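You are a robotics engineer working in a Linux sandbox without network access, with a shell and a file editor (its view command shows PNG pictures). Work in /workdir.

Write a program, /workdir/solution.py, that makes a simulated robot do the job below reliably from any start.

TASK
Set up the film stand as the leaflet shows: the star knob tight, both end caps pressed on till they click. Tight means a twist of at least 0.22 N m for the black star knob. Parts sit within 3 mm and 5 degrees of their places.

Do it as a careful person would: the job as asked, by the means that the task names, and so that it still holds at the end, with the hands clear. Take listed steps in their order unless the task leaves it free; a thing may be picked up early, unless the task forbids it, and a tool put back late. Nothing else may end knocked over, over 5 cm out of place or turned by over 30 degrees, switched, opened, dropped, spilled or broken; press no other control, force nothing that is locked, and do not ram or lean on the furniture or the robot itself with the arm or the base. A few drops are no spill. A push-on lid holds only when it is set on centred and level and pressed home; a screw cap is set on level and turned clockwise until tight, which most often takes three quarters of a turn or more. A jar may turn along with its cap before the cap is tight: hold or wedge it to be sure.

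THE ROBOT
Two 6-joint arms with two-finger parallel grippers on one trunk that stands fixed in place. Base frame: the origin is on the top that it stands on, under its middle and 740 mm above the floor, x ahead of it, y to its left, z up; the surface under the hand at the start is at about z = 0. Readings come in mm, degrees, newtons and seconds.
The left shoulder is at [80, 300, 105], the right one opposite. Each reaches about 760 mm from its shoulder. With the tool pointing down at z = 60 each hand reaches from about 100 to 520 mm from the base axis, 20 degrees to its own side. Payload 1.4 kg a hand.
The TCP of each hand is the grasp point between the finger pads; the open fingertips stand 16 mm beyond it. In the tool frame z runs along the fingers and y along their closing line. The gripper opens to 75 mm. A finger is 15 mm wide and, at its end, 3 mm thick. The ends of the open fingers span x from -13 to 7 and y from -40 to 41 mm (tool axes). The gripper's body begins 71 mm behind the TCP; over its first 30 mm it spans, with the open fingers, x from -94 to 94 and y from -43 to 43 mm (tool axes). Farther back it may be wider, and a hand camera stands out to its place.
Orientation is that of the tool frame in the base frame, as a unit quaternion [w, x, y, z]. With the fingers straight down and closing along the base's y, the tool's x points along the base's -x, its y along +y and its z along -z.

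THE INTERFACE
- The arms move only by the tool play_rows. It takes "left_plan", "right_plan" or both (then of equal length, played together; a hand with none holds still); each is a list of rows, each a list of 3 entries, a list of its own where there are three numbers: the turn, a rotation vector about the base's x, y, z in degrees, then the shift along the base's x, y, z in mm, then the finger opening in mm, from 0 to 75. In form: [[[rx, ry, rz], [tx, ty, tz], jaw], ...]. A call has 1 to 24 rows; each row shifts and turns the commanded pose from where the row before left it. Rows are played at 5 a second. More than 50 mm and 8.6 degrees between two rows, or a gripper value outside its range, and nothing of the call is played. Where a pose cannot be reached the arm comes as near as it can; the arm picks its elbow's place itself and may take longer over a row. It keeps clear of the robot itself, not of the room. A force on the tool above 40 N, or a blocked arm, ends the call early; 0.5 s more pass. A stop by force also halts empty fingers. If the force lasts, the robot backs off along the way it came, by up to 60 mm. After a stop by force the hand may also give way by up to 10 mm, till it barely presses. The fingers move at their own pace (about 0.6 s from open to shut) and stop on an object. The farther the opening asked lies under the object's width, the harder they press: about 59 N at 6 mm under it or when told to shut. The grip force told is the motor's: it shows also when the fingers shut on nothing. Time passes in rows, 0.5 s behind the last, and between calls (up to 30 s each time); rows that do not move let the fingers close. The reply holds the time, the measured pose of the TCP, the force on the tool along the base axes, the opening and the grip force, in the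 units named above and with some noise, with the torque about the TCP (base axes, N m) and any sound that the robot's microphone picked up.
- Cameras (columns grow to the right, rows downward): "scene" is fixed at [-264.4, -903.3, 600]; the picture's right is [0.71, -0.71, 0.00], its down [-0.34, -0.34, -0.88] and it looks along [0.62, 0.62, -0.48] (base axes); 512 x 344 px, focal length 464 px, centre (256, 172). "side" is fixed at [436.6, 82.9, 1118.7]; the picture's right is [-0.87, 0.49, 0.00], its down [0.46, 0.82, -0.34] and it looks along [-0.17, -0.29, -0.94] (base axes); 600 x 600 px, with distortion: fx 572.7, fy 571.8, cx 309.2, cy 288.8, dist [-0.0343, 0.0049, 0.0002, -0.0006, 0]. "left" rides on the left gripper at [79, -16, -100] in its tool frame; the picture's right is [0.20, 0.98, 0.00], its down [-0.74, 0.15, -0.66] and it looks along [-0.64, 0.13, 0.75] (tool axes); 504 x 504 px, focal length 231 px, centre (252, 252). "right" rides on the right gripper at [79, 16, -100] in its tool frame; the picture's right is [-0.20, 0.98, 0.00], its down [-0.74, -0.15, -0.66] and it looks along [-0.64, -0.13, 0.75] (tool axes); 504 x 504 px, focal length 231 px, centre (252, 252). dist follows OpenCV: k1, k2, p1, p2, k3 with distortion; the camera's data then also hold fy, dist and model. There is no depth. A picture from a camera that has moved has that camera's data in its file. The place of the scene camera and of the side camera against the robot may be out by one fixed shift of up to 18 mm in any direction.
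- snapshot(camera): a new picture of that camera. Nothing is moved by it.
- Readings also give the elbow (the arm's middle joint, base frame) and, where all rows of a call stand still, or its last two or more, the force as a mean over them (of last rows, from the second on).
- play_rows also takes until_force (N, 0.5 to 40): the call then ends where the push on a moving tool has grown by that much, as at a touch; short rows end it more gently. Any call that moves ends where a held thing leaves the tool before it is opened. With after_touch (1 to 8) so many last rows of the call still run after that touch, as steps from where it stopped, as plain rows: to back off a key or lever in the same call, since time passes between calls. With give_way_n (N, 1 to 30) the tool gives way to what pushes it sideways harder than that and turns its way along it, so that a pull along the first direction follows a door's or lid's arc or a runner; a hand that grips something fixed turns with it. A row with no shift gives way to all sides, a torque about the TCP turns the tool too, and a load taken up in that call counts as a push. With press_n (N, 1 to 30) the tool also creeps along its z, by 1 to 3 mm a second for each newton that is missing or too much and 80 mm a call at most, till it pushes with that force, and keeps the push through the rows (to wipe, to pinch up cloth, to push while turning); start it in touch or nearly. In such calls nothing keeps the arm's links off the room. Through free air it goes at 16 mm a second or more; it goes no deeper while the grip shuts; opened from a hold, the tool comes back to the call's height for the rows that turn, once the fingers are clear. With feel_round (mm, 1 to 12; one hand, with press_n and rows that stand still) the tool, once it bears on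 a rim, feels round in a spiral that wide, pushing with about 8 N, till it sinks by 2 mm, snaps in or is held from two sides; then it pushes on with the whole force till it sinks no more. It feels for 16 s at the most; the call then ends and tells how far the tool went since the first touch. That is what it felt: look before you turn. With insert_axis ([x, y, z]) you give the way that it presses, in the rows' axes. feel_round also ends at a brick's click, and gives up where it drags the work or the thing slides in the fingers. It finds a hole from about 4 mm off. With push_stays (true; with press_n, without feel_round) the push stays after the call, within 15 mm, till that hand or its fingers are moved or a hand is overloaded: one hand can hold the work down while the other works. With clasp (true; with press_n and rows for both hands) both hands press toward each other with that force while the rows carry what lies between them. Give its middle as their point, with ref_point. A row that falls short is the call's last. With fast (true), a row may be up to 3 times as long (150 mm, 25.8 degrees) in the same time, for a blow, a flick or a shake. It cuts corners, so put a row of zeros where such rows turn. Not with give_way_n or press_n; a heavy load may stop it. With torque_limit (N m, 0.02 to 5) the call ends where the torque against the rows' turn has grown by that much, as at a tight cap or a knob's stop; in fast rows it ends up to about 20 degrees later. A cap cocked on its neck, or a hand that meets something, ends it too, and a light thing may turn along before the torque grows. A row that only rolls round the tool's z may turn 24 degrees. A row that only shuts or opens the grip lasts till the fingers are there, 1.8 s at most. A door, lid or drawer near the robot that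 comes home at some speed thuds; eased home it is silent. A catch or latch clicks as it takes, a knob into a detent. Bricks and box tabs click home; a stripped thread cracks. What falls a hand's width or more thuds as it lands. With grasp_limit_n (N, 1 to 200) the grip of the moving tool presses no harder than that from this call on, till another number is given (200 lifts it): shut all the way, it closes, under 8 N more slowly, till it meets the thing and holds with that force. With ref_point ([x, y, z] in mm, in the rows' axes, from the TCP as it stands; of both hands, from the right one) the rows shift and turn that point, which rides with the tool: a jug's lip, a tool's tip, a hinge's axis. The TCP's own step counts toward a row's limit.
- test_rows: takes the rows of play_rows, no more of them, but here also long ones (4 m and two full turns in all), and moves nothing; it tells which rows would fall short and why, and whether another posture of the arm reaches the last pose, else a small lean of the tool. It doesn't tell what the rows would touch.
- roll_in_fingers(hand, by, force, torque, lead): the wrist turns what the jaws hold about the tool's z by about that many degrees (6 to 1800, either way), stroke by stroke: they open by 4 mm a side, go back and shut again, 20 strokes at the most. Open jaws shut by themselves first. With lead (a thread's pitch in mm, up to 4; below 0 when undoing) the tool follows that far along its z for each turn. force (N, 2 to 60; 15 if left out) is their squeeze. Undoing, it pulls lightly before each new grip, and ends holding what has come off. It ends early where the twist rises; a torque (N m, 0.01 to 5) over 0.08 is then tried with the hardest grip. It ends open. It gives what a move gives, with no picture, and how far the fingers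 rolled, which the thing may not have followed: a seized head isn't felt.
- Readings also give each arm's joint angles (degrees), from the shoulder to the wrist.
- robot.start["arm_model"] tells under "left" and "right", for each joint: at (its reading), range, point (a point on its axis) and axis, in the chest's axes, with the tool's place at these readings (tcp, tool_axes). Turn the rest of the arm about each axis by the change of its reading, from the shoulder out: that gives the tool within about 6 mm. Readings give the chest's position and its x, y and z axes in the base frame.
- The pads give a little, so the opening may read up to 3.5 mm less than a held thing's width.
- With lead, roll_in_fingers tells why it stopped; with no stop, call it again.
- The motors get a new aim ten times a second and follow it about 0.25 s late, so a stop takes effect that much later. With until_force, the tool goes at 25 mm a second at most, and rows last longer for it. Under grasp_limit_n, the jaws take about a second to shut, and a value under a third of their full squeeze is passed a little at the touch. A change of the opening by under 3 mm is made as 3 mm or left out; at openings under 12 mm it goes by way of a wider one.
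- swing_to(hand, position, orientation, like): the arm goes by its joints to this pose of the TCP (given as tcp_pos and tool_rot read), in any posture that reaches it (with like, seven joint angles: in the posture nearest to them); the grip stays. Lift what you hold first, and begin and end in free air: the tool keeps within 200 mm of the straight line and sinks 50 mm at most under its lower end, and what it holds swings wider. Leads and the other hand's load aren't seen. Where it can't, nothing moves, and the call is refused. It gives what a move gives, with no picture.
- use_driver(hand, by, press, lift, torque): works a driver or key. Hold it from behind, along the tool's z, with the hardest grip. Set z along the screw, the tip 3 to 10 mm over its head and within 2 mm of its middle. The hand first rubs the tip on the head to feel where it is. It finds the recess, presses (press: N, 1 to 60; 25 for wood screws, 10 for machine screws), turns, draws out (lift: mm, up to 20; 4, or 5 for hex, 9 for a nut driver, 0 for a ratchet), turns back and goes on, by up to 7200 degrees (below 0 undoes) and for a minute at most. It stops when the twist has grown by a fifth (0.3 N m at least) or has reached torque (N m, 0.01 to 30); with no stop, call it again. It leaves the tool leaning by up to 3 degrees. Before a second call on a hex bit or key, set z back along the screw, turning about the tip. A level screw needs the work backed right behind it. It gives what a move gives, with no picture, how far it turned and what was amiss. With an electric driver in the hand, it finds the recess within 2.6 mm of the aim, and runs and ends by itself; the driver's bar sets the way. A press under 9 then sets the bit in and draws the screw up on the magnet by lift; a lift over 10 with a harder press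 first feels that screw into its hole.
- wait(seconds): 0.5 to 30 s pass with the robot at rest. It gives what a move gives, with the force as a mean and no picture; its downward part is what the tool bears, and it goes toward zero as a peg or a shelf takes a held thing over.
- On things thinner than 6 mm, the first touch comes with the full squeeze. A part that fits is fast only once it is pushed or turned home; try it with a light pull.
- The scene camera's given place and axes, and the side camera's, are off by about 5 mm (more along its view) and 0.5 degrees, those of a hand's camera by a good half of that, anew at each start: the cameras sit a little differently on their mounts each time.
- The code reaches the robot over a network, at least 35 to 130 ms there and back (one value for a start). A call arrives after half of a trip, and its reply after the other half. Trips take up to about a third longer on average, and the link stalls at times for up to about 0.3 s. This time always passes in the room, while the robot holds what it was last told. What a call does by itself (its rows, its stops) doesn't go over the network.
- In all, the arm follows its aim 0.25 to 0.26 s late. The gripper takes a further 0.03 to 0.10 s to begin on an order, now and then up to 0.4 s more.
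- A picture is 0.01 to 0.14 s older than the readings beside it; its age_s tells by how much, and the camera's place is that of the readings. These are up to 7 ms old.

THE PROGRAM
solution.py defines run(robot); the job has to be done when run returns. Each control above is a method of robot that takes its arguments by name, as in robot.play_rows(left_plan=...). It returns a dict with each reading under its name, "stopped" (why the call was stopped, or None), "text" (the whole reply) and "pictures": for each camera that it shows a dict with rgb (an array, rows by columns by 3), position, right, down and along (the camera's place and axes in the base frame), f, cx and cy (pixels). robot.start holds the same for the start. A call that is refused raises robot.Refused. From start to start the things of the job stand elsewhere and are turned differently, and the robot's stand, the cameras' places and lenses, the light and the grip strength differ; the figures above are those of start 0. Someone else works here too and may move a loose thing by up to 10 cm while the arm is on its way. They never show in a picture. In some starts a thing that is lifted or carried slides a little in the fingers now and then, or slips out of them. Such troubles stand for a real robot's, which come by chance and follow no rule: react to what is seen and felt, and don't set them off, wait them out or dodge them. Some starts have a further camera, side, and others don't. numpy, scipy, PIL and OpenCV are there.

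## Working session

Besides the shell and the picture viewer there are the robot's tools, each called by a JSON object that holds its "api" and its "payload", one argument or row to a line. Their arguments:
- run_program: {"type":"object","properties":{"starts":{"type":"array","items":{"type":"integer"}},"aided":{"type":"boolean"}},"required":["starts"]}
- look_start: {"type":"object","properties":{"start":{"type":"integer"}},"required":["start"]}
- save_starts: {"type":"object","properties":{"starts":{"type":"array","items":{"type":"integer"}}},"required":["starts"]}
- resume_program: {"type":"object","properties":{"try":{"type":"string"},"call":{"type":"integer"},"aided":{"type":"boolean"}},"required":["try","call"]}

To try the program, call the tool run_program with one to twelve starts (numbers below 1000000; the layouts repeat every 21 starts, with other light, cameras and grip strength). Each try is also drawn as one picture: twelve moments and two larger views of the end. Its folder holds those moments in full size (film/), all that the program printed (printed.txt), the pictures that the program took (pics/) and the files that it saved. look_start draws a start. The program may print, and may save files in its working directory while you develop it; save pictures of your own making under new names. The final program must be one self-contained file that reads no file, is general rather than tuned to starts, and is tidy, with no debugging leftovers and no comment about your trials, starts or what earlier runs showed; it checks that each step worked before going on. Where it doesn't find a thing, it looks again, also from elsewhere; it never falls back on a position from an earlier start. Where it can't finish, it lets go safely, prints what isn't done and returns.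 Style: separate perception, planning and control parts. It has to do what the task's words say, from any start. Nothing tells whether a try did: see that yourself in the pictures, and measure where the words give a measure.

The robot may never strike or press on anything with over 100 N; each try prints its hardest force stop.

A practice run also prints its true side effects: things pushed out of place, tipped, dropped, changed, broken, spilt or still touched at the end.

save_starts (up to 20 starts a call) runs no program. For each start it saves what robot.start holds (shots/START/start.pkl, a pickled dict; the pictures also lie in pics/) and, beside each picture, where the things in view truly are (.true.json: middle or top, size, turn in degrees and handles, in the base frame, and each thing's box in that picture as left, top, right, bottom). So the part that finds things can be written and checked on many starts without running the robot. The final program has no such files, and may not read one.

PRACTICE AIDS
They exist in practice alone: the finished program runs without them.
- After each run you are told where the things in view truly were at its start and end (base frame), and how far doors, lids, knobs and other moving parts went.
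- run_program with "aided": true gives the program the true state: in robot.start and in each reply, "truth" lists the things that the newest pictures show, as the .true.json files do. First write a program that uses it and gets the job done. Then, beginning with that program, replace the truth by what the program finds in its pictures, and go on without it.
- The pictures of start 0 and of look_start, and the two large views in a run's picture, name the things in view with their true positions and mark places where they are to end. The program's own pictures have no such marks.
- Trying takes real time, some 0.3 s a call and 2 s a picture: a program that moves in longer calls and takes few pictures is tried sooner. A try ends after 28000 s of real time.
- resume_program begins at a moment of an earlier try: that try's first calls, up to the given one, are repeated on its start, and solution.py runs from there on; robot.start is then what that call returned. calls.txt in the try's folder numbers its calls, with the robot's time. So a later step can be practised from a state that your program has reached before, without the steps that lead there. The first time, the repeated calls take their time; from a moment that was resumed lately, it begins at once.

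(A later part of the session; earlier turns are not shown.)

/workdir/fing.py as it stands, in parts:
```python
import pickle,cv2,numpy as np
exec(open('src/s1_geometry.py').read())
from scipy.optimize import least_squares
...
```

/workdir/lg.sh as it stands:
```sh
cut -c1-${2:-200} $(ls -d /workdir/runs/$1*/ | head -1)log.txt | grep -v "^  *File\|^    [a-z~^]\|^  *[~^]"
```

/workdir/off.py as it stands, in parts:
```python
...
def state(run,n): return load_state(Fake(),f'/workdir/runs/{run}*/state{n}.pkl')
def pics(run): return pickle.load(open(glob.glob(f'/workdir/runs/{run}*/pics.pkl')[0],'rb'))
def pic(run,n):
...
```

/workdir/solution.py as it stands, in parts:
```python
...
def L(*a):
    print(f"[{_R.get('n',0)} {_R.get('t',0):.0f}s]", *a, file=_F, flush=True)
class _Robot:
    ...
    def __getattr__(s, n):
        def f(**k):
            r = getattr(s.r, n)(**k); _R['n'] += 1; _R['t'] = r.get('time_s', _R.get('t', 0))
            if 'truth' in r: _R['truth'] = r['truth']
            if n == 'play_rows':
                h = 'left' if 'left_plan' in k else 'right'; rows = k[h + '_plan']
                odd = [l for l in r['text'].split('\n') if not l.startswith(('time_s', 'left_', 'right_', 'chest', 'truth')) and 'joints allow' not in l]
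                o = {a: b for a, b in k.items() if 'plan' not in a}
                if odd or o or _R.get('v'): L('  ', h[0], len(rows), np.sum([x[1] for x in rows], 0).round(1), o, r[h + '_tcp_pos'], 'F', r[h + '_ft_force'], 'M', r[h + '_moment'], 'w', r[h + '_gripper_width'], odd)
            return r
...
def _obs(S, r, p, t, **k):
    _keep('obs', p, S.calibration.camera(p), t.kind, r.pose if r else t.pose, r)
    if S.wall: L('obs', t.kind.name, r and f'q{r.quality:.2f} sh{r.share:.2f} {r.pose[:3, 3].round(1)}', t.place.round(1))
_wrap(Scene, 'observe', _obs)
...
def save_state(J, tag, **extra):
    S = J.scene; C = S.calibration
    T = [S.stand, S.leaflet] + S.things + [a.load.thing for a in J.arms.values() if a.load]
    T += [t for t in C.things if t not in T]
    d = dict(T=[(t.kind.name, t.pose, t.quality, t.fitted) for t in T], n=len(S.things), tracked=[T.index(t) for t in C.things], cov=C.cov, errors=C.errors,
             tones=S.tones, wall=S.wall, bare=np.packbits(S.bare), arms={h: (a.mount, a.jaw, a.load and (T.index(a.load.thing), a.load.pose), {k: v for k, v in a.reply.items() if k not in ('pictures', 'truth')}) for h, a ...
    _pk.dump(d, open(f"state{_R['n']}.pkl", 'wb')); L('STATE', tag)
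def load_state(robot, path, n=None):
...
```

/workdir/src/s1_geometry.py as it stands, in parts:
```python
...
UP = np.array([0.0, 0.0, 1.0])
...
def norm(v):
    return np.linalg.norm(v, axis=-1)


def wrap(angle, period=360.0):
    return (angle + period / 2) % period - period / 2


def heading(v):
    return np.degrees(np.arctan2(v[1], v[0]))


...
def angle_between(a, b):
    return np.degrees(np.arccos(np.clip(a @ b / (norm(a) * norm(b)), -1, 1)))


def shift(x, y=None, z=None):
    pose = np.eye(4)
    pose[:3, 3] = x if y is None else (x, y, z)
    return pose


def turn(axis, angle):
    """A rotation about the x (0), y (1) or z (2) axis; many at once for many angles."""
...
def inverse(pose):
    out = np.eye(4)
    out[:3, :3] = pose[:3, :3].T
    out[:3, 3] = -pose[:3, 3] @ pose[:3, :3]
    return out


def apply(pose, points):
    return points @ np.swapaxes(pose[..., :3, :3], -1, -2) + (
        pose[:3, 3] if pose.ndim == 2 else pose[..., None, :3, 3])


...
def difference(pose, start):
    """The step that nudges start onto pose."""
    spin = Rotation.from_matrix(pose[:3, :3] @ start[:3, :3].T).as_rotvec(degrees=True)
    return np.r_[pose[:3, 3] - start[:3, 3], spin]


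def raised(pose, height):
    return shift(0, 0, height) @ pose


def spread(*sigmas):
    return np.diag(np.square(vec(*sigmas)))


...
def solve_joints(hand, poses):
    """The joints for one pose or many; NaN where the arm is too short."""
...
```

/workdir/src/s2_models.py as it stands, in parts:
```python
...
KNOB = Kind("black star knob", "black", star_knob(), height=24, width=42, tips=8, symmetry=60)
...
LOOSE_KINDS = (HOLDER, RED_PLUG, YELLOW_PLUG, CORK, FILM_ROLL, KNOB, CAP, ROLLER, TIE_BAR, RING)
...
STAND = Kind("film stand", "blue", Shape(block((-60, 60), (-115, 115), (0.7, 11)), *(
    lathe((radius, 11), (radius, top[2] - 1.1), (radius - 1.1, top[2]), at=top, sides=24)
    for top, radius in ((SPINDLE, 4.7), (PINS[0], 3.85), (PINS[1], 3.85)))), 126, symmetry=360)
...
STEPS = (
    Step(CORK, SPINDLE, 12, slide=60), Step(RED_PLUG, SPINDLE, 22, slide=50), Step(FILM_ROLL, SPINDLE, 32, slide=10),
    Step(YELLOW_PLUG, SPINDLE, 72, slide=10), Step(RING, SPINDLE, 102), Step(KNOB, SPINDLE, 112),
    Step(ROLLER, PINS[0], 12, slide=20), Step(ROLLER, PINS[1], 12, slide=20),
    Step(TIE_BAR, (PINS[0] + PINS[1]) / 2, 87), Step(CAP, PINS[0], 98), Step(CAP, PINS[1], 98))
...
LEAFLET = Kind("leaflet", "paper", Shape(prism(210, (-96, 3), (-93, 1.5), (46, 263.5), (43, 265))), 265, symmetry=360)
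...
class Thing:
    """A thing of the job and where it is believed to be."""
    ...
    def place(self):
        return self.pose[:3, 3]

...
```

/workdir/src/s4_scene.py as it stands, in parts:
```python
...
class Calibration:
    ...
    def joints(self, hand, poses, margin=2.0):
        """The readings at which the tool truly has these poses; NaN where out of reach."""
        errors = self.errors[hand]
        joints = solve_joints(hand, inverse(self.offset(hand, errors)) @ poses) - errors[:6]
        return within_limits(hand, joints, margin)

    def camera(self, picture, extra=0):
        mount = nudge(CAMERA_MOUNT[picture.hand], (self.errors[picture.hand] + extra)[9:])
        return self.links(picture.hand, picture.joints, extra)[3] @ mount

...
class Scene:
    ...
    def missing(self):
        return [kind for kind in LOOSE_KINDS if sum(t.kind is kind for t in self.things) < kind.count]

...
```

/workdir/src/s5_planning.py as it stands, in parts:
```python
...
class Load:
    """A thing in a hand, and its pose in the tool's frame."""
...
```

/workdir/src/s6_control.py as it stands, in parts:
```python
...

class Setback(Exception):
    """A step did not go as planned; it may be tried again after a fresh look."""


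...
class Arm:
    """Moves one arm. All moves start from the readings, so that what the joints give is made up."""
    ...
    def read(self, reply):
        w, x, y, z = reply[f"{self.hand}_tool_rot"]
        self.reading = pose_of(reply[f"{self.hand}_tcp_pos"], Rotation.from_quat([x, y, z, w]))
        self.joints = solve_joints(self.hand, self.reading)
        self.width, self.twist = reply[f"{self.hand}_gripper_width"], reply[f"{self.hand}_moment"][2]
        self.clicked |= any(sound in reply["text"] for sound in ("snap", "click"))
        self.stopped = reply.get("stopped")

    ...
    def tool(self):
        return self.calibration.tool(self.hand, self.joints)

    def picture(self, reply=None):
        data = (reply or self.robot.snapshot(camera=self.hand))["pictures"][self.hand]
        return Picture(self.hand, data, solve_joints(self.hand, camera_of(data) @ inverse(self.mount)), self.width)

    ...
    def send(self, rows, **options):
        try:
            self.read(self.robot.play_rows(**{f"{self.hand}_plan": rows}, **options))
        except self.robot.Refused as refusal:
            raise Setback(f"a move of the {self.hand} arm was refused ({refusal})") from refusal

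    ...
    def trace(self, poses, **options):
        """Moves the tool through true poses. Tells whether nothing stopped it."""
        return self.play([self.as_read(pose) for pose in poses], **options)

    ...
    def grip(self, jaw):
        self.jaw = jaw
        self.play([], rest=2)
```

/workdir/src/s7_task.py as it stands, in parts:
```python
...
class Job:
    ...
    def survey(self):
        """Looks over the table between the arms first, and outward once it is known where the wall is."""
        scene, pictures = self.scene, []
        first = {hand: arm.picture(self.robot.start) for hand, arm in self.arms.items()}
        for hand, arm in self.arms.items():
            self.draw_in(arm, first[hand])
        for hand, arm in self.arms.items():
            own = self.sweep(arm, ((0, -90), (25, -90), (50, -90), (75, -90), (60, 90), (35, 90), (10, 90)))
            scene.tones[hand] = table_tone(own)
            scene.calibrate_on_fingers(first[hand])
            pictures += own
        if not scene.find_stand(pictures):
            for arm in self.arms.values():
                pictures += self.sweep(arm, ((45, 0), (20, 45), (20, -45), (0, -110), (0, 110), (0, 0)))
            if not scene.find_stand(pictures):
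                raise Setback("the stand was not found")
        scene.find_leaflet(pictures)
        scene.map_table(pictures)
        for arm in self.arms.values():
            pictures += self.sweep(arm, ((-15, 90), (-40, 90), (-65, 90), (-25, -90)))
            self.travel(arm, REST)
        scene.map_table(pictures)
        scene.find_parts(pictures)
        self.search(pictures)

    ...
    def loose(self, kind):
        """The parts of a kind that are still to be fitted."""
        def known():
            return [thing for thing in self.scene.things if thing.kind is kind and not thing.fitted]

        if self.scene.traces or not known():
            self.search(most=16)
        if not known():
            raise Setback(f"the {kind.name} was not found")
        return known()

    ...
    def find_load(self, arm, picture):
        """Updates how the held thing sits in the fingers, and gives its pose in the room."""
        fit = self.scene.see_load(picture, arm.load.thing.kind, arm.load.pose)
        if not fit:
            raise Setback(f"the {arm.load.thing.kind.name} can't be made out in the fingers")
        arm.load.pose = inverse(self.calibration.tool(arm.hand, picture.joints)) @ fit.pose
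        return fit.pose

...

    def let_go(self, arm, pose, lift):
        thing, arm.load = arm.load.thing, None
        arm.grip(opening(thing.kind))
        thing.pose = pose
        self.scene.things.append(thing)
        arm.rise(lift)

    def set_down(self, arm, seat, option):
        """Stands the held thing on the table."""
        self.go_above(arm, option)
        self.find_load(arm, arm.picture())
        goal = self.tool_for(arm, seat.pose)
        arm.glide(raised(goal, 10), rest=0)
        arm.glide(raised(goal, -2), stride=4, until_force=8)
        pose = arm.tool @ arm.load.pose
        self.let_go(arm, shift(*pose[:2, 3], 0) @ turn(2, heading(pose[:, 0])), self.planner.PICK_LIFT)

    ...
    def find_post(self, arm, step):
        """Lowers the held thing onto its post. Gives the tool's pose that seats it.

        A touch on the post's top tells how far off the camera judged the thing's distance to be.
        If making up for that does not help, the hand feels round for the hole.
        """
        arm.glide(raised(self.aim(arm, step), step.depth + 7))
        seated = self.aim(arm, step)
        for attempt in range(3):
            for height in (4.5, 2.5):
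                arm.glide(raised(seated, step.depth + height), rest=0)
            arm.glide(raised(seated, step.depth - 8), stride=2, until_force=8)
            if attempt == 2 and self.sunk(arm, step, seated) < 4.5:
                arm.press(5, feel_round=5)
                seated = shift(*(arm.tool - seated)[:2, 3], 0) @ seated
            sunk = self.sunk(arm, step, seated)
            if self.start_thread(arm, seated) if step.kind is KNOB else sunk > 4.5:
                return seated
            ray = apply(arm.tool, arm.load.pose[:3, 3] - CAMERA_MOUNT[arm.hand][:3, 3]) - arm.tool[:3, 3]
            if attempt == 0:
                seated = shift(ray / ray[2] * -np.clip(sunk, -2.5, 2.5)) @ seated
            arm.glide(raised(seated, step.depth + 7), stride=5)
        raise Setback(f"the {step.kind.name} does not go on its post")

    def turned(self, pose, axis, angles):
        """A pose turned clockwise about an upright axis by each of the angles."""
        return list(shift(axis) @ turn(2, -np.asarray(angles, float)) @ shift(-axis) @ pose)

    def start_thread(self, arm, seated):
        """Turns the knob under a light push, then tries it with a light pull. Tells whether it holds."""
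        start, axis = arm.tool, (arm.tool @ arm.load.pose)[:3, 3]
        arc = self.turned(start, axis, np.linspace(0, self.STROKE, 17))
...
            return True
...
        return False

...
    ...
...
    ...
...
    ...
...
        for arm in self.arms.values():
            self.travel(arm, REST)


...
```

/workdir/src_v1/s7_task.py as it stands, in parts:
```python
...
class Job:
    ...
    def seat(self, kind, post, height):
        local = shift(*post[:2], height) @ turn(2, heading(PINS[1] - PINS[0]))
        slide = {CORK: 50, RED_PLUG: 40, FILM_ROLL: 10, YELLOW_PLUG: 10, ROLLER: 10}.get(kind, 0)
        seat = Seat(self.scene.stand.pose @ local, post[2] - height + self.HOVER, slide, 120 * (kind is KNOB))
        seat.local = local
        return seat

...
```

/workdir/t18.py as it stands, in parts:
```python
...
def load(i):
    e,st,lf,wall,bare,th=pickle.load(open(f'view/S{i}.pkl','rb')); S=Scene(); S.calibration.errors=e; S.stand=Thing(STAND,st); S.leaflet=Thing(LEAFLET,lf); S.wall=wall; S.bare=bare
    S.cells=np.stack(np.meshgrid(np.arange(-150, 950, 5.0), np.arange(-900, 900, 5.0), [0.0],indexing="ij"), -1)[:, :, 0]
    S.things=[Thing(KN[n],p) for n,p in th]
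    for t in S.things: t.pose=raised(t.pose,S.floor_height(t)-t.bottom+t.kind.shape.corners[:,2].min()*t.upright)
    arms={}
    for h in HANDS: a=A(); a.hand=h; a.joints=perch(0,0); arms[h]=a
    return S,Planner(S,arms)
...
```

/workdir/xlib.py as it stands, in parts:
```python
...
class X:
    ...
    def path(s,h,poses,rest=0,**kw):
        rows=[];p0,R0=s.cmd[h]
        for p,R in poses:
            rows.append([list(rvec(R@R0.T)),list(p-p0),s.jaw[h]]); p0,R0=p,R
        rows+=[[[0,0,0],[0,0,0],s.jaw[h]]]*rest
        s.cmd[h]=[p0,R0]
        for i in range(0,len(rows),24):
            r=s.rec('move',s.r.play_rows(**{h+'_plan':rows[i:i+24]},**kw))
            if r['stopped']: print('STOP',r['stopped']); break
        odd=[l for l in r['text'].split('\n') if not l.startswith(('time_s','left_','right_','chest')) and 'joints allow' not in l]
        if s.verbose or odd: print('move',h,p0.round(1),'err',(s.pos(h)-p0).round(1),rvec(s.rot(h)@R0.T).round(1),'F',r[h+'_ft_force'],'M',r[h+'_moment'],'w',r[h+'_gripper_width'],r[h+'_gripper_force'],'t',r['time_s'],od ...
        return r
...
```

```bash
        arm.trace(arc[1:], press_n=5, insert_axis=[0, 0, -1], torque_limit=0.4)
        low = arm.tool
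        arm.glide(raised(low, 9), stride=3, until_force=8)
        if arm.tool[2, 3] - low[2, 3] < 4:
            return True
        arm.trace([raised(pose, 6) for pose in arc[::-1]])
        return False

    def tighten(self, arm, step, seated):
        """Screws the knob down stroke by stroke, until the twist has grown well beyond that of free turning."""
        thing, hold = arm.load.thing, inverse(arm.load.pose)
        tilt = angle_between(hold[:3, 2], -UP)
        yaw = heading((seated @ arm.load.pose)[:, 0] * 0 + seated[:, 0] * -1)
        axis = (self.scene.stand.pose @ step.pose)[:3, 3]
        start = shift(axis) @ turn(2, yaw) @ grip_pose(KNOB, tilt)
        angles, free_twists = np.linspace(0, self.STROKE, 17), [0.0]
        arm.load = None
        for stroke in range(30):
            height = max(0.0, self.THREAD_START - stroke * self.THREAD_LEAD * self.STROKE / 360)
            arc = self.turned(raised(start, height), axis, angles)
            arm.grip(64)
            arm.trace(arc[::-1])
            arm.grip(0.0)
            if abs(arm.width - KNOB.width) > 7:
                break
            if arm.trace(arc[1:], torque_limit=0.2):
                free_twists.append(arm.twist)
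                continue
            angle = wrap(heading(start[:, 0]) - heading(arm.tool[:, 0]))
            for pose in self.turned(raised(start, height), axis, np.arange(angle + 4, self.STROKE + 4, 4)):
                arm.trace([pose], rest=3)
                if arm.twist > self.TIGHT + np.median(free_twists):
                    arm.load = Load(thing, inverse(hold))
                    return
        self.scene.lose(thing, axis)
        arm.grip(64)
        raise Setback("the knob does not get tight")

    def press_home(self, arm, seated):
        """Presses a cap on, harder each time, until it clicks."""
        arm.glide(seated, stride=4, until_force=8)
        for force in (12, 17, 22):
            if not arm.clicked:
                arm.press(force)
        if not arm.clicked:
            raise Setback("the cap does not click")

    def confirm_seat(self, arm, thing):
        """Checks by sight that a part has gone down to its place, from elsewhere too if need be."""
        picture, weights = arm.picture(), np.ones(len(thing.inside))
        for _ in range(3):
            fit = self.scene.check(picture, thing, spread(0.6, 0.6, 4, 0.3, 0.3, 25 if thing.kind is KNOB else 0.5))
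            if fit and fit.quality > 0.35 and abs(fit.pose[2, 3] - thing.place[2]) < 3:
                thing.fitted = True
                return
            weights *= 1 - 0.9 * self.scene.sight(picture, thing.inside, [thing])
            picture = self.look_at(thing.inside, weights, [thing])
        self.scene.lose(thing, thing.place)
        raise Setback(f"the {thing.kind.name} is not seen in its place")

    def fit(self, step):
        """Does one step of the leaflet, by way of the table if no single grip will do."""
        seat = Seat(self.scene.stand.pose @ step.pose, step.depth + self.HOVER, step.slide,
                    twist=self.STROKE * (step.kind is KNOB), most_tilt=32)
        for _ in range(6):
            way = self.planner.next_transfer(self.loose(step.kind), seat)
            if not way:
                break
            arm = self.arms[way.hand]
            self.take(arm, way.thing, way.pick)
            if way.seat is not seat:
                self.set_down(arm, way.seat, way.place)
                continue
            self.go_above(arm, way.place)
            seated = self.find_post(arm, step)
            if step.kind is KNOB:
                self.tighten(arm, step, seated)
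            elif step.kind is CAP:
                self.press_home(arm, seated)
            else:
                drop = seat.rise - way.place.lift
                arm.glide(raised(seated, min(drop, step.depth - self.sunk(arm, step, seated))), stride=5, until_force=8)
            self.let_go(arm, self.scene.stand.pose @ step.pose, self.sunk(arm, step, seated) + self.HOVER)
            return self.confirm_seat(arm, way.thing)
        raise Setback(f"there is no way to bring the {step.kind.name} to its place")

    # ---------------------------------------------------------------- setbacks and the end

    def recover(self):
        """Gets the hands empty and up from the table."""
        for arm in self.arms.values():
            if arm.load and arm.width < 5:
                self.scene.lose(arm.load.thing, arm.tool[:3, 3])
                arm.load = None
            if np.abs(arm.joints - REST).max() > 4:
                arm.rise(40, until_force=15)
            way = arm.load and self.planner.set_aside(arm.hand, arm.load)
            if way:
                self.set_down(arm, *way)

    def insist(self, step):
        for _ in range(6):
            try:
                if _:
                    self.recover()
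                return self.fit(step)
            except Setback as setback:
                print(f"Setback: {setback}.")
        raise Setback(f"the {step.kind.name} could not be fitted")

    def clear_hands(self):
        for arm in self.arms.values():
            self.travel(arm, REST)


def run(robot):
    job = Job(robot)
    job.survey()
    for step in STEPS:
        job.insist(step)
    job.clear_hands()
E
python - <<'E'
s=open('/workdir/src/s4_scene.py').read()
s=s.replace('''    def candidates(self, kind, views):
        found = []
        for view in views:''','''    def candidates(self, kind, fresh, views):
        found = []
        for view in fresh:''')
s=s.replace('''    def find_parts(self, pictures):
        """Looks for all that is missing. What is found first hides its pixels from a second round."""
''','''    def find_parts(self, fresh, pictures=None):
        """Looks in the fresh pictures for all that is missing, and confirms it in all the pictures.

        What is found first hides its pixels from a second round.
        """
        pictures = pictures or fresh
''')
s=s.replace("for thing in self.candidates(kind, views)]","for thing in self.candidates(kind, views[-len(fresh):], views)]")
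open('/workdir/src/s4_scene.py','w').write(s)
E
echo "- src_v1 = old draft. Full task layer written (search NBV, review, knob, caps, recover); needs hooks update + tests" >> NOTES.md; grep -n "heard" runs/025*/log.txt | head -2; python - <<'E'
import pickle
d=pickle.load(open('/workdir/shots/0/start.pkl','rb')); print(d.keys()); print(d['text'][:1500] if 'text' in d else None)
E
```

```text
64:[316 615s]    r 8 [0. 0. 0.] {'press_n': 8, 'insert_axis': [0, 0, -1]} [349.5, -284.6, 115.8] F [2.2, 0.1, 10.7] M [0.02, 0.06, -0.01] w 14.8 ['heard: snap']
90:[338 651s]    r 8 [0. 0. 0.] {'press_n': 8, 'insert_axis': [0, 0, -1]} [391.7, -331.3, 117.1] F [0.3, 0.3, 7.7] M [-0.03, 0.13, 0.02] w 14.7 ['heard: snap']
dict_keys(['stopped', 'text', 'time_s', 'left_tcp_pos', 'left_tool_rot', 'left_ft_force', 'left_moment', 'left_gripper_width', 'left_gripper_force', 'left_joint angles', 'left_elbow', 'right_tcp_pos', 'right_tool_rot', 'right_ft_force', 'right_moment', 'right_gripper_width', 'right_gripper_force', 'right_joint angles', 'right_elbow', 'chest position', 'chest axes', 'pictures', 'arm_model'])
time_s: 0.0
left_tcp_pos: [398.3, 296.9, 135.8]
left_tool_rot: [0.001, -0.002, 1.0, -0.003]
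left_ft_force: [-0.6, -0.7, 0.0]
left_moment: [0.02, 0.01, -0.01]
left_gripper_width: 75.0
left_gripper_force: 0.1
left_joint angles: [0.3, 25.1, 0.0, 71.4, 83.5, 89.6, 0.5]
left_elbow: [191.8, 299.0, 343.9]
right_tcp_pos: [398.8, -297.5, 131.1]
right_tool_rot: [0.002, 0.002, 1.0, 0.003]
right_ft_force: [0.5, 1.0, 0.3]
right_moment: [-0.01, 0.02, 0.01]
right_gripper_width: 75.0
right_gripper_force: 0.1
right_joint angles: [0.2, 24.9, 0.0, 72.8, 82.1, 89.7, 0.4]
right_elbow: [191.1, -298.9, 345.1]
chest position: [0.1, -0.0, 104.9]
chest axes: [[1.0, 0.0, 0.0], [0.0, 1.0, 0.0], [0.0, 0.0, 1.0]]
```

```bash
cd /workdir; python - <<'E'
s=open('src/s7_task.py').read()
a=s.index("    def tighten("); b=s.index("    def press_home(")
s=s[:a]+'''    def tighten(self, arm, step, seated):
        """Screws the knob down stroke by stroke, until the twist has grown well beyond that of free turning."""
        axis, free_twists = (self.scene.stand.pose @ step.pose)[:3, 3], [0.0]
        arm.load = None
        for stroke in range(30):
            start = raised(seated, max(0.0, self.THREAD_START - stroke * self.THREAD_LEAD * self.STROKE / 360))
            arc = turned(start, axis, np.linspace(0, self.STROKE, 17))
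            arm.grip(64)
            arm.trace(arc[::-1])
            arm.grip(0.0)
            if abs(arm.width - KNOB.width) > 7:
                break
            if arm.trace(arc[1:], torque_limit=0.2):
                free_twists.append(arm.twist)
                continue
            angle = wrap(heading(start[:, 0]) - heading(arm.tool[:, 0]))
            for pose in turned(start, axis, np.arange(angle + 4, self.STROKE + 4, 4)):
                arm.trace([pose], rest=3)
                if arm.twist > self.TIGHT + np.median(free_twists):
                    return
        arm.grip(64)
        raise Stuck("the knob does not get tight")

'''+s[b:]
a=s.index("    def turned("); b=s.index("    def start_thread(")
s=s[:a]+s[b:]
s=s.replace("self.turned(","turned(").replace("def start_thread(self, arm, seated)","def start_thread(self, arm)").replace("self.start_thread(arm, seated)","self.start_thread(arm)")
s=s.replace("self.tighten(arm, step, seated)","self.tighten(arm, step, way.place.pose)")
s=s.replace('''    def let_go(self, arm, pose, lift):
        thing, arm.load = arm.load.thing, None
''','''    def let_go(self, arm, thing, pose, lift):
        arm.load = None
''')
s=s.replace("self.let_go(arm, shift(*pose[:2, 3], 0) @ turn(2, heading(pose[:, 0])), self.planner.PICK_LIFT)","self.let_go(arm, arm.load.thing, shift(*pose[:2, 3], 0) @ turn(2, heading(pose[:, 0])), self.planner.PICK_LIFT)")
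s=s.replace("self.let_go(arm, self.scene.stand.pose @ step.pose, self.sunk","self.let_go(arm, way.thing, self.scene.stand.pose @ step.pose, self.sunk")
s=s.replace('raise Setback(f"the {kind.name} was not found")','raise Stuck(f"the {kind.name} was not found")').replace('raise Setback("the stand was not found")','raise Stuck("the stand was not found")').replace('raise Setback(f"the {step.kind.name} could not be fitted")','raise Stuck(f"the {step.kind.name} could not be fitted")')
s=s.replace('''        for _ in range(6):
            try:
                if _:''','''        for attempt in range(6):
            try:
                if attempt:''')
open('src/s7_task.py','w').write(s)
s=open('src/s6_control.py').read()
s=s.replace('''class Setback(Exception):''','''class Stuck(Exception):
    """The job can't be finished."""


class Setback(Exception):''')
open('src/s6_control.py','w').write(s)
s=open('src/s1_geometry.py').read()
s=s.replace('''def spread(''','''def turned(pose, axis, angles):
    """A pose turned clockwise by each of the angles about the upright line through a point."""
    return list(shift(axis) @ turn(2, -angles) @ shift(-axis) @ pose)


def spread(''')
open('src/s1_geometry.py','w').write(s)
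E
cat > hooks.py <<'E'


# ---- development hooks
import pickle as _pk, time as _t, traceback as _tb
np.set_printoptions(suppress=True, precision=2, linewidth=200)
_F = None; _PICS = []; _R = {}
def L(*a):
    print(f"[{_R.get('n',0)} {_R.get('t',0):.0f}s]", *a, file=_F, flush=True)
class _Robot:
    def __init__(s, r): s.r, s.start, s.Refused = r, r.start, r.Refused; _R['n'] = 0
    def __getattr__(s, n):
        def f(**k):
            r = getattr(s.r, n)(**k); _R['n'] += 1; _R['t'] = r.get('time_s', _R.get('t', 0))
            if 'truth' in r: _R['truth'] = r['truth']
            if n == 'play_rows':
                h = 'left' if 'left_plan' in k else 'right'; rows = k[h + '_plan']
                odd = [l[:150] for l in r['text'].split('\n') if not l.startswith(('time_s', 'left_', 'right_', 'chest', 'truth')) and 'joints allow' not in l]
                o = {a: b for a, b in k.items() if 'plan' not in a and a != 'insert_axis'}
                if odd or o or _R.get('v'): L('ODD' if odd else '  ', h[0], len(rows), np.sum([x[1] for x in rows], 0).round(1), o, r[h + '_tcp_pos'], 'F', r[h + '_ft_force'], 'M', r[h + '_moment'], 'w', r[h + '_gripper_width'], odd)
            return r
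        return f
def _wrap(cls, name, after):
    old = getattr(cls, name)
    def f(self, *a, **k):
        r = old(self, *a, **k); after(self, r, *a, **k); return r
    setattr(cls, name, f)
def _keep(tag, picture, view, thing_kind, pose, fit=None):
    same = next((d['jpg'] for d in _PICS[-14:] if d['id'] == id(picture) and (d['joints'] == picture.joints).all()), None)
    _PICS.append(dict(n=_R.get('n', 0), id=id(picture), tag=tag, hand=picture.hand, jpg=cv2.imencode('.png', picture.rgb)[1] if same is None else same, f=picture.focal, c=picture.centre, joints=picture.joints, jaw=picture.jaw, camera=view, kind=thing_kind.name, pose=pose))
def _obs(S, r, p, t, *a, **k):
    _keep('obs', p, S.calibration.camera(p), t.kind, r.pose if r else t.pose, r)
    if S.wall: L('obs', t.kind.name, r and f'q{r.quality:.2f} sh{r.share:.2f} {r.pose[:3, 3].round(1)}', t.place.round(1))
_wrap(Scene, 'observe', _obs)
def _sl(S, r, p, kind, pose):
    T = S.calibration.tool(p.hand, p.joints); _keep('load', p, S.calibration.camera(p), kind, r.pose if r else T @ pose)
    if r: L('load', kind.name, f'q{r.quality:.2f} sh{r.share:.2f}', 'shift', difference(inverse(T) @ r.pose, pose).round(1), 'at', apply(inverse(S.stand.pose), r.pose[:3, 3]))
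    else: L('load NOT SEEN')
_wrap(Scene, 'see_load', _sl)
def _ck(S, r, p, t, cov):
    if cov[2, 2] > 4:
        _keep('check', p, S.calibration.camera(p), t.kind, r.pose if r else t.pose); L('seat', t.kind.name, r and f'q{r.quality:.2f} sh{r.share:.2f} n{r.count} {(r.pose[:3, 3] - t.place).round(1)}')
    elif r and r.share > .7 and (r.quality < .4 or norm(r.pose[:3, 3] - t.place) > 4):
        _keep('review', p, S.calibration.camera(p), t.kind, r.pose); L('review', t.kind.name, f'q{r.quality:.2f} tint{r.tint:.2f} {(r.pose[:3, 3] - t.place).round(1)}')
_wrap(Scene, 'check', _ck)
_wrap(Scene, 'lose', lambda S, r, t, w: L('LOSE', t.kind.name, w))
_wrap(Scene, 'find_parts', lambda S, r, *a: L('parts', len(S.things), [k.name for k in S.missing()], 'last', S.things[-1].kind.name, S.things[-1].place, f'q{S.things[-1].quality:.2f}'))
def _la(J, r, *a):
    _keep('look', r, J.calibration.camera(r), STAND, J.scene.stand.pose); L('look', r.hand, r.joints.round())
_wrap(Job, 'look_at', _la)
_wrap(Planner, 'next_transfer', lambda P, r, t, s: L('PLAN', r and f'{r.thing.kind.name} {r.thing.place} {r.hand} tilt {angle_between(r.place.pose[:3, 2], -UP):.0f} cost {r.cost:.1f} lift {r.place.lift:.0f}/{r.seat.rise:.0f}' + ('' if r.seat is s else f' PARK {r.seat.pose[:3, 3]}')))
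_wrap(Arm, 'grip', lambda A, r, jaw, **k: jaw == 0 and L('grip', A.width))
_wrap(Job, 'sunk', lambda J, r, a, s, seated: L('sunk', round(r, 1), difference(a.tool, seated)[:2]))
_si = Setback.__init__
Setback.__init__ = lambda s, *a: (_si(s, *a), L('SETBACK', *a))[0]
_KN = {k.name: k for k in LOOSE_KINDS + (STAND, LEAFLET)}
def save_state(J, tag, **extra):
    S = J.scene; C = S.calibration
    T = [S.stand, S.leaflet] + S.things + [a.load.thing for a in J.arms.values() if a.load]
    T += [t for t in C.things if t not in T]
    d = dict(T=[(t.kind.name, t.pose, t.quality, t.fitted) for t in T], n=len(S.things), tracked=[T.index(t) for t in C.things], cov=C.cov, errors=C.errors, traces=S.traces,
             tones=S.tones, wall=S.wall, bare=np.packbits(S.bare), arms={h: (a.mount, a.jaw, a.load and (T.index(a.load.thing), a.load.pose), a.reading, a.width, {k: a.lens[k] for k in ('f', 'cx', 'cy')}) for h, a in J.arms.items()}, extra=extra)
    _pk.dump(d, open(f"state{_R['n']}.pkl", 'wb')); L('STATE', tag)
def load_state(robot, path, n=None):
    import glob; d = _pk.load(open(glob.glob(path)[0], 'rb')); init = Arm.__init__
    def fake(a, robot, hand, cal):
        a.robot, a.hand, a.calibration, a.clicked = robot, hand, cal, False; a.mount, a.jaw, a.load, a.reading, a.width, a.lens = d['arms'][hand]
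        a.lens['rgb'] = np.zeros((504, 504, 3), np.uint8); a.joints = solve_joints(hand, a.reading)
        if robot.start and 'left_tcp_pos' in robot.start: a.read(robot.start)
    Arm.__init__ = fake; J = Job(robot); Arm.__init__ = init; S = J.scene; C = S.calibration
    T = [Thing(_KN[n], p, q, f) for n, p, q, f in d['T']]; S.stand, S.leaflet, S.things = T[0], T[1], T[2:2 + d['n']]
    C.things, C.cov, C.errors = [T[i] for i in d['tracked']], d['cov'], d['errors']; S.tones, S.wall, S.traces = d['tones'], d['wall'], d['traces']
    S.cells = np.stack(np.meshgrid(np.arange(-150, 950, 5.0), np.arange(-900, 900, 5.0), [0.0], indexing="ij"), -1)[:, :, 0]
    S.bare = np.unpackbits(d['bare'])[:S.cells[..., 0].size].reshape(S.cells.shape[:2]).astype(bool)
    for a in J.arms.values():
        if a.load: a.load = Load(T[a.load[0]], a.load[1])
    _R['n'] = n or int(path.split('state')[-1][:-4])
    return J, d['extra']
def go_on(robot, path):
    J, _ = load_state(robot, path); k = sum(t.fitted for t in J.scene.things)
    for step in STEPS[k:]: J.insist(step)
    J.clear_hands()
_wrap(Job, 'survey', lambda J, r: save_state(J, 'survey'))
_wrap(Job, 'fit', lambda J, r, s: save_state(J, 'fitted ' + s.kind.name))
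_wrap(Job, 'take', lambda J, r, a, t, *b: save_state(J, 'taken ' + t.kind.name))
_wrap(Job, 'recover', lambda J, r: save_state(J, 'recovered'))
_run = run
def run(robot):
    global _F
    _F = open('log.txt', 'w'); t = _t.time(); _PICS.clear()
    try: _run(_Robot(robot))
    except Exception: L(_tb.format_exc()); print(_tb.format_exc()[-150:])
    _pk.dump(_PICS, open('pics.pkl', 'wb')); L('real', _t.time() - t); _F.close()
E
bash mk.sh; df -h /workdir | tail -1; du -sh runs
```

```text
/dev/vda        252G  3.0G   79G   4% /
1.2G	runs
```

{"api": "run_program", "payload": {
  "starts": [0,15]
}}

```text
start 0: the program ran to its end; ended at 595 s after 297 calls; force stops 0; side effects: none; picture: runs/026_start0/film.png
truly, at the start (base frame, mm): cork brake disc middle [344.0, 16.0, 5.0], turned -126.0 degrees; red core plug middle [520.0, 46.0, 15.0], turned 92.0 degrees; black film roll middle [454.0, -71.0, 30.0], turned 80.0 degrees; yellow core plug middle [146.0, -27.0, 15.0], turned 171.0 degrees; steel pressure ring middle [390.0, 150.0, 5.0], turned -4.0 degrees; white guide roller middle [481.0, -252.0, 38.0], turned 125.0 degrees; white guide roller middle [253.0, -227.0, 38.0], turned -173.0 degrees; tie bar middle [238.0, -198.0, 5.0], turned 162.0 degrees; black star knob middle [371.0, -678.0, 12.0], turned -105.0 degrees; green end cap middle [250.0, -327.0, 8.0], turned -105.0 degrees; green end cap middle [266.0, -587.0, 8.0], turned 151.0 degrees; roller holder middle [420.0, -485.0, 20.0], turned -90.0 degrees; leaflet middle [634.0, -231.0, 133.0], turned -97.0 degrees
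truly, at the end (base frame, mm): cork brake disc middle [371.0, -200.0, 17.0], turned -162.0 degrees; red core plug middle [369.0, -201.0, 37.0], turned 76.0 degrees; black film roll middle [370.0, -200.0, 62.0], turned 57.0 degrees; yellow core plug middle [370.0, -201.0, 87.0], turned 108.0 degrees; steel pressure ring middle [369.0, -200.0, 107.0], turned -51.0 degrees; white guide roller middle [350.0, -286.0, 50.0], turned 117.0 degrees; white guide roller middle [253.0, -227.0, 38.0], turned -173.0 degrees; tie bar middle [238.0, -198.0, 5.0], turned 162.0 degrees; black star knob middle [370.0, -200.0, 124.0], turned -15.0 degrees; green end cap middle [250.0, -327.0, 8.0], turned -105.0 degrees; green end cap middle [266.0, -587.0, 8.0], turned 151.0 degrees; roller holder middle [420.0, -485.0, 20.0], turned -90.0 degrees; leaflet middle [634.0, -231.0, 133.0], turned -97.0 degrees
Setback: the white guide roller is not where it was.
Setback: the white guide roller is not where it was.
Setback: the white guide roller is not where it was.
Setback: the white guide roller is not where it was.
Setback: the white guide roller is not where it was.
Setback: the white guide roller is not where it was.
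n.py", line 1801, in insist
    raise Stuck(f"the {step.kind.name} could not be fitted")
<run_path>.Stuck: the white guide roller could not be fitted

start 15: the program ran to its end; ended at 265 s after 161 calls; force stops 0; side effects: none; picture: runs/026_start15/film.png
truly, at the start (base frame, mm): cork brake disc middle [322.0, 265.0, 5.0], turned 102.0 degrees; red core plug middle [535.0, 234.0, 15.0], turned 157.0 degrees; black film roll middle [587.0, 314.0, 30.0], turned -175.0 degrees; yellow core plug middle [241.0, 365.0, 15.0], turned -54.0 degrees; steel pressure ring middle [646.0, 420.0, 5.0], turned 8.0 degrees; white guide roller middle [132.0, -103.0, 38.0], turned 8.0 degrees; white guide roller middle [91.0, -50.0, 38.0], turned 30.0 degrees; tie bar middle [360.0, -19.0, 5.0], turned 30.0 degrees; black star knob middle [314.0, -189.0, 12.0], turned 99.0 degrees; green end cap middle [431.0, 36.0, 8.0], turned -139.0 degrees; green end cap middle [176.0, -178.0, 8.0], turned 137.0 degrees; roller holder middle [237.0, -74.0, 20.0], turned -135.0 degrees; leaflet middle [553.0, -40.0, 133.0], turned -132.0 degrees
truly, at the end (base frame, mm): cork brake disc middle [403.0, 163.0, 17.0], turned 81.0 degrees; red core plug middle [403.0, 163.0, 37.0], turned 96.0 degrees; black film roll middle [403.0, 162.0, 62.0], turned 166.0 degrees; yellow core plug middle [403.0, 162.0, 87.0], turned -123.0 degrees; steel pressure ring middle [46.0, -102.0, 5.0], turned -142.0 degrees; white guide roller middle [132.0, -103.0, 38.0], turned 8.0 degrees; white guide roller middle [91.0, -50.0, 38.0], turned 30.0 degrees; tie bar middle [360.0, -19.0, 5.0], turned 30.0 degrees; black star knob middle [314.0, -189.0, 12.0], turned 99.0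 degrees; green end cap middle [431.0, 36.0, 8.0], turned -139.0 degrees; green end cap middle [176.0, -178.0, 8.0], turned 137.0 degrees; roller holder middle [237.0, -74.0, 20.0], turned -135.0 degrees
Setback: the steel pressure ring can't be made out in the fingers.
Setback: the steel pressure ring can't be made out in the fingers.
Setback: the steel pressure ring can't be made out in the fingers.
Setback: the steel pressure ring can't be made out in the fingers.
Setback: the steel pressure ring can't be made out in the fingers.
Setback: the steel pressure ring slipped out of the fingers.
.py", line 1801, in insist
    raise Stuck(f"the {step.kind.name} could not be fitted")
<run_path>.Stuck: the steel pressure ring could not be fitted
```

```bash
cd /workdir; bash lg.sh 026_start0 170 | grep -v "\]    [lr] \|obs film\|STATE\|grip 4" | awk -F'[][ ]' '$2>52' | cut -c1-150 | awk '!/load .* shift .[ -]0\.[0-2]? +-?0\.[0-2]? +-?0\.[0-2]? /' | head -120
```

```text
[54 108s] obs cork brake disc q0.97 sh1.00 [346.1  18.5   0.6] [346.   18.2   0.3]
[56 110s] obs cork brake disc q0.98 sh1.00 [345.2  20.1   0.7] [345.6  19.1   0.3]
[58 114s] grip 58.7
[66 125s] sunk 8.7 [-0.14 -0.82]
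[66 125s] sunk 8.7 [-0.14 -0.82]
[67 128s] sunk 67.0 [ 1.39 -0.62]
[70 132s] seat cork brake disc q0.98 sh0.83 n118 [ 0.1 -0.   0.4]
[70 132s] PLAN red core plug [521.01  48.19   0.  ] right tilt 32 cost 8.4 lift 95/115
[72 135s] obs red core plug q0.88 sh1.00 [521.   48.8   0.5] [520.9  48.5   0.1]
[74 137s] obs red core plug q0.85 sh1.00 [521.2  48.1   0.4] [520.9  48.3   0.1]
[76 140s] grip 52.1
[79 145s] load red core plug q0.69 sh0.91 shift [-1.8 -0.3  0.4 -0.2 -0.   0.2] at [ -1.03  54.45 138.12]
[84 150s] sunk 8.8 [1.4  0.49]
[84 150s] sunk 8.8 [1.4  0.49]
[85 155s] sunk 83.8 [0.7  1.14]
[88 158s] seat red core plug q0.95 sh0.92 n205 [-0.9  1.8  1.1]
[88 158s] PLAN black film roll [458.69 -69.13   0.  ] right tilt 16 cost 3.0 lift 105/105
[90 161s] obs black film roll q0.87 sh1.00 [457.2 -69.4  -1.5] [457.5 -69.1  -0.7]
[92 162s] obs black film roll q0.75 sh1.00 [456.9 -68.2  -1.1] [457.3 -68.6  -0.9]
[94 166s] grip 53.3
[97 171s] load black film roll q0.73 sh0.87 shift [-0.1 -0.6  0.1 -0.   0.  -0.1] at [ -0.09  56.49 140.12]
[102 176s] sunk 9.9 [-0.21 -0.85]
[102 176s] sunk 9.9 [-0.21 -0.85]
[103 181s] sunk 92.4 [ 0.85 -0.46]
[106 184s] seat black film roll q0.69 sh0.92 n188 [ 0.4 -0.5 -2.6]
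[106 184s] PLAN yellow core plug [148.13 -27.34   0.  ] right tilt 8 cost 2.2 lift 65/65
[108 189s] obs yellow core plug q0.89 sh1.00 [146.8 -25.    0.4] [146.8 -25.1   0.2]
[110 190s] obs yellow core plug q0.90 sh1.00 [146.4 -24.5   0.4] [146.7 -24.9   0.3]
[112 194s] grip 52.4
[115 200s] load yellow core plug q0.88 sh0.85 shift [-0.8 -0.2 -0.3 -0.  -0.5 -0. ] at [ -0.18  55.73 140.67]
[120 206s] sunk 8.6 [ 0.5  -0.94]
[120 206s] sunk 8.6 [ 0.5  -0.94]
[121 208s] sunk 53.6 [0.11 0.63]
[124 211s] seat yellow core plug q0.96 sh0.93 n141 [-0.8  0.1 -0.5]
[124 211s] PLAN steel pressure ring [390.91 152.23   0.  ] right tilt 32 cost 5.1 lift 35/35
[126 215s] obs steel pressure ring q0.50 sh1.00 [392.3 153.5   0.6] [392.3 153.2   0.1]
[128 217s] obs steel pressure ring q0.49 sh1.00 [392.6 152.5   0.6] [392.2 152.6   0.4]
[130 221s] grip 30.8
[133 227s] load steel pressure ring q0.68 sh0.80 shift [-0.9 -0.5 -0.3  0.1 -1.9 -0.1] at [ -2.73  54.37 141.28]
[133 227s] load steel pressure ring q0.66 sh0.81 shift [-0.3 -0.2  0.3  0.1 -0.2 -0.1] at [ -2.33  54.23 141.04]
[135 229s] load steel pressure ring q0.75 sh0.80 shift [-0.1  0.1  0.3 -0.2  0.2  0.1] at [ -0.74  54.43 133.68]
[138 233s] sunk 8.5 [1.57 0.99]
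[138 233s] sunk 8.5 [1.57 0.99]
[139 234s] sunk 22.9 [1.44 0.42]
[142 237s] seat steel pressure ring q0.88 sh0.60 n76 [-0.6 -0.1  0. ]
[142 237s] PLAN black star knob [ 376.37 -680.3     0.  ] right tilt 16 cost 3.0 lift 25/25
[144 242s] obs black star knob q0.81 sh1.00 [ 375.6 -680.6    0.6] [ 375.5 -680.4    0.2]
[146 244s] obs black star knob q0.81 sh1.00 [ 374.9 -681.2    1.3] [ 375.1 -680.6    0.6]
[151 254s] load black star knob q0.75 sh0.81 shift [-0.9 -0.5 -1.8  0.  -0.1 -0.1] at [  2.17  55.09 138.86]
[156 259s] ODD r 7 [  0.1   0.2 -10.3] {'until_force': 8} [372.3, -198.2, 144.1] F [-0.8, 0.4, -0.6] M [-0.09, -0.11, 0.03] w 40.7 ["stopped in row 7 
[156 259s] sunk 5.8 [0.45 1.52]
[158 265s] ODD r 5 [0.1 0.  9. ] {'until_force': 8} [370.4, -197.5, 143.8] F [5.6, 2.7, 4.1] M [-0.53, 0.97, -0.05] w 40.7 ["stopped in row 4 (right h
[230 477s] ODD r 17 [-2.5  3.5  0.4] {'torque_limit': 0.2} [370.9, -199.1, 137.3] F [-1.3, -0.4, 0.0] M [-0.04, 0.28, -0.15] w 40.7 ['stopped in row 4
[233 482s] sunk 12.5 [-0.93  0.23]
[236 484s] seat black star knob q0.88 sh0.99 n86 [ 0.2  1.4 -1. ]
[236 484s] PLAN white guide roller [ 483.42 -252.03    0.  ] right tilt 8 cost 2.8 lift 107/107
[238 489s] obs white guide roller q0.97 sh1.00 [ 482.4 -251.1   -0.1] [ 482.3 -251.1   -0.1]
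[240 490s] obs white guide roller q0.86 sh1.00 [ 483.1 -250.5    0.2] [ 482.7 -250.8   -0.1]
[242 493s] grip 20.4
[245 498s] load white guide roller q0.81 sh0.57 shift [-0.2 -0.9 -0.   0.8 -0.1 -0.2] at [-20.81 -32.5  117.9 ]
[247 499s] load white guide roller q0.80 sh0.58 shift [0. 0. 0. 0. 0. 0.] at [-20.93 -31.48 116.06]
[250 504s] sunk 9.7 [-0.16  1.98]
[250 504s] sunk 9.7 [-0.16  1.98]
[251 508s] sunk 95.4 [-0.42 -0.74]
[254 512s] seat white guide roller q0.98 sh0.85 n83 [-0.8  0.   0.7]
[254 512s] PLAN white guide roller [ 255.48 -227.3     0.  ] right tilt 8 cost 2.7 lift 107/107
[256 516s] obs white guide roller q0.47 sh1.00 [ 255.2 -226.8    0.2] [ 255.4 -226.7    0.1]
[258 517s] obs white guide roller None [ 255.4 -226.7    0.1]
[258 517s] LOSE white guide roller [ 255.35 -226.75    0.09]
[258 517s] SETBACK the white guide roller is not where it was
[261 524s] look right [ 36. -25.  88.  86.   0. -60.]
[261 524s] parts 12 [] last white guide roller [ 255.23 -226.6     0.  ] q0.63
[261 524s] PLAN white guide roller [ 255.23 -226.6     0.  ] right tilt 8 cost 2.6 lift 107/107
[263 529s] obs white guide roller q0.47 sh1.00 [ 255.3 -226.5    0.2] [ 255.3 -226.6    0.1]
[265 531s] obs white guide roller None [ 255.3 -226.6    0.1]
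[265 531s] LOSE white guide roller [ 255.32 -226.55    0.11]
[265 531s] SETBACK the white guide roller is not where it was
[268 537s] look right [ 36. -25.  88.  86.   0. -60.]
[268 537s] parts 12 [] last white guide roller [ 255.17 -226.49    0.  ] q0.63
[268 537s] PLAN white guide roller [ 255.17 -226.49    0.  ] right tilt 8 cost 2.7 lift 107/107
[270 542s] obs white guide roller q0.48 sh1.00 [ 255.2 -227.1    0.1] [ 255.3 -227.1    0.1]
[272 544s] obs white guide roller None [ 255.3 -227.1    0.1]
[272 544s] LOSE white guide roller [ 255.27 -227.07    0.06]
[272 544s] SETBACK the white guide roller is not where it was
[275 551s] look right [ 36. -25.  88.  86.  -0. -60.]
[275 551s] parts 12 [] last white guide roller [ 255.35 -226.61    0.  ] q0.66
[275 551s] PLAN white guide roller [ 255.35 -226.61    0.  ] right tilt 8 cost 2.7 lift 107/107
[277 557s] obs white guide roller q0.43 sh1.00 [ 255.6 -226.7    0. ] [ 255.6 -226.7    0. ]
[279 558s] obs white guide roller None [ 255.6 -226.7    0. ]
[279 558s] LOSE white guide roller [ 255.65 -226.69    0.01]
[279 558s] SETBACK the white guide roller is not where it was
[282 565s] look right [ 36. -25.  88.  86.  -0. -59.]
[282 565s] parts 12 [] last white guide roller [ 255.63 -226.79    0.  ] q0.78
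[282 565s] PLAN white guide roller [ 255.63 -226.79    0.  ] right tilt 8 cost 2.7 lift 107/107
[284 571s] obs white guide roller q0.45 sh1.00 [ 255.3 -226.9    0.2] [ 255.4 -226.9    0.1]
[286 572s] obs white guide roller None [ 255.4 -226.9    0.1]
[286 572s] LOSE white guide roller [ 255.38 -226.85    0.09]
[286 572s] SETBACK the white guide roller is not where it was
[289 579s] look right [ 37. -25.  88.  86.  -1. -61.]
[289 579s] parts 11 ['white guide roller'] last white guide roller [ 352.22 -284.87   11.9 ] q0.87
[292 586s] look left [-73.  -0.  80.  75.   0.  60.]
[292 586s] parts 12 [] last white guide roller [ 251.92 -225.97    0.  ] q0.58
[292 586s] PLAN white guide roller [ 251.92 -225.97    0.  ] right tilt 8 cost 2.6 lift 107/107
[295 593s] obs white guide roller q0.48 sh1.00 [ 254.9 -226.1    0.3] [ 254.9 -226.1    0.1]
[297 595s] obs white guide roller None [ 254.9 -226.1    0.1]
[297 595s] LOSE white guide roller [ 254.91 -226.09    0.12]
[297 595s] SETBACK the white guide roller is not where it was
[297 595s] Traceback (most recent call last):
<run_path>.Stuck: the white guide roller could not be fitted
[297 595s] real 388.31720185279846
```

```bash
cd /workdir; bash lg.sh 026_start15 250 | tail -48 | grep -v "^\[.*\]    [lr] "
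```

```text
[115 189s] load yellow core plug q0.90 sh0.88 shift [-0.   0.   0.  -0.1 -0.   0. ] at [ -1.59  58.07 139.41]
[117 190s] load yellow core plug q0.88 sh0.88 shift [-0.2 -0.1  1.9  0.3 -0.4 -0.1] at [  0.46  54.   132.87]
[117 190s] obs film stand q0.77 sh0.46 [363.9 119.9   0.4] [364.4 120.8   0.3]
[117 190s] load yellow core plug q0.89 sh0.88 shift [-0.1 -0.   0.2  0.1 -0.  -0. ] at [  0.54  54.15 132.74]
[120 194s] sunk 8.3 [0.13 0.9 ]
[120 194s] sunk 8.3 [0.13 0.9 ]
[121 197s] sunk 54.1 [-0.29 -0.12]
[124 200s] seat yellow core plug q0.94 sh0.89 n133 [-0.8 -1.1 -0.9]
[124 200s] STATE fitted yellow core plug
[124 200s] PLAN steel pressure ring [648.78 416.3    0.  ] left tilt 40 cost 9.6 lift 30/30 PARK [170.   0.   0.]
[126 207s] obs steel pressure ring q0.59 sh1.00 [648.9 416.1   1.2] [648.6 416.    0.2]
[128 208s] obs steel pressure ring q0.57 sh1.00 [649.8 417.1   1.6] [649.4 416.7   0.4]
[130 211s] grip 30.8
[131 213s] STATE taken steel pressure ring
[134 221s] load steel pressure ring q0.49 sh0.86 shift [-0.3  0.1  0.2 -0.2 -1.5  0.2] at [ -56.43 -222.31   30.86]
[136 224s] ODD l 4 [ -0.6  -0.5 -11.4] {'until_force': 8} [170.0, -2.6, 24.6] F [-0.1, -0.9, 1.1] M [0.05, -0.05, 0.0] w 30.8 ["stopped in row 4 (left hand): the force on the tool changed by as much as was asked; the commanded pose now lies on the ro
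[138 227s] PLAN steel pressure ring [172.97  -8.     0.  ] left tilt 16 cost 2.4 lift 35/35
[140 229s] obs steel pressure ring q0.76 sh1.00 [172.3 -10.2   0.4] [172.4  -9.9   0.2]
[140 229s] review tie bar q0.70 tint0.45 [ 1.8 -4.6  0.2]
[140 229s] review roller holder q0.88 tint0.99 [-1.9 -8.   0.9]
[140 229s] review white guide roller q0.69 tint0.56 [-3.  -5.5  2.2]
[142 231s] obs steel pressure ring q0.77 sh1.00 [171.7 -10.9   0.8] [172.1 -10.3   0.5]
[144 235s] grip 30.5
[145 236s] STATE taken steel pressure ring
[147 240s] load NOT SEEN
[147 240s] SETBACK the steel pressure ring can't be made out in the fingers
[150 249s] load NOT SEEN
[150 249s] SETBACK the steel pressure ring can't be made out in the fingers
[153 253s] load NOT SEEN
[153 253s] SETBACK the steel pressure ring can't be made out in the fingers
[156 256s] load NOT SEEN
[156 256s] SETBACK the steel pressure ring can't be made out in the fingers
[159 260s] load NOT SEEN
[159 260s] SETBACK the steel pressure ring can't be made out in the fingers
[160 263s] ODD l 4 [-0. -0. 40.] {'until_force': 15} [29.8, -121.8, 91.4] F [0.3, 0.7, -0.7] M [0.02, 0.03, 0.0] w 0.0 ['stopped in row 4 (left hand): the held thing left the tool; the commanded pose is now the measured one']
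[161 265s] SETBACK the steel pressure ring slipped out of the fingers
[161 265s] Traceback (most recent call last):
<run_path>.Stuck: the steel pressure ring could not be fitted

[161 265s] real 189.56100821495056
```

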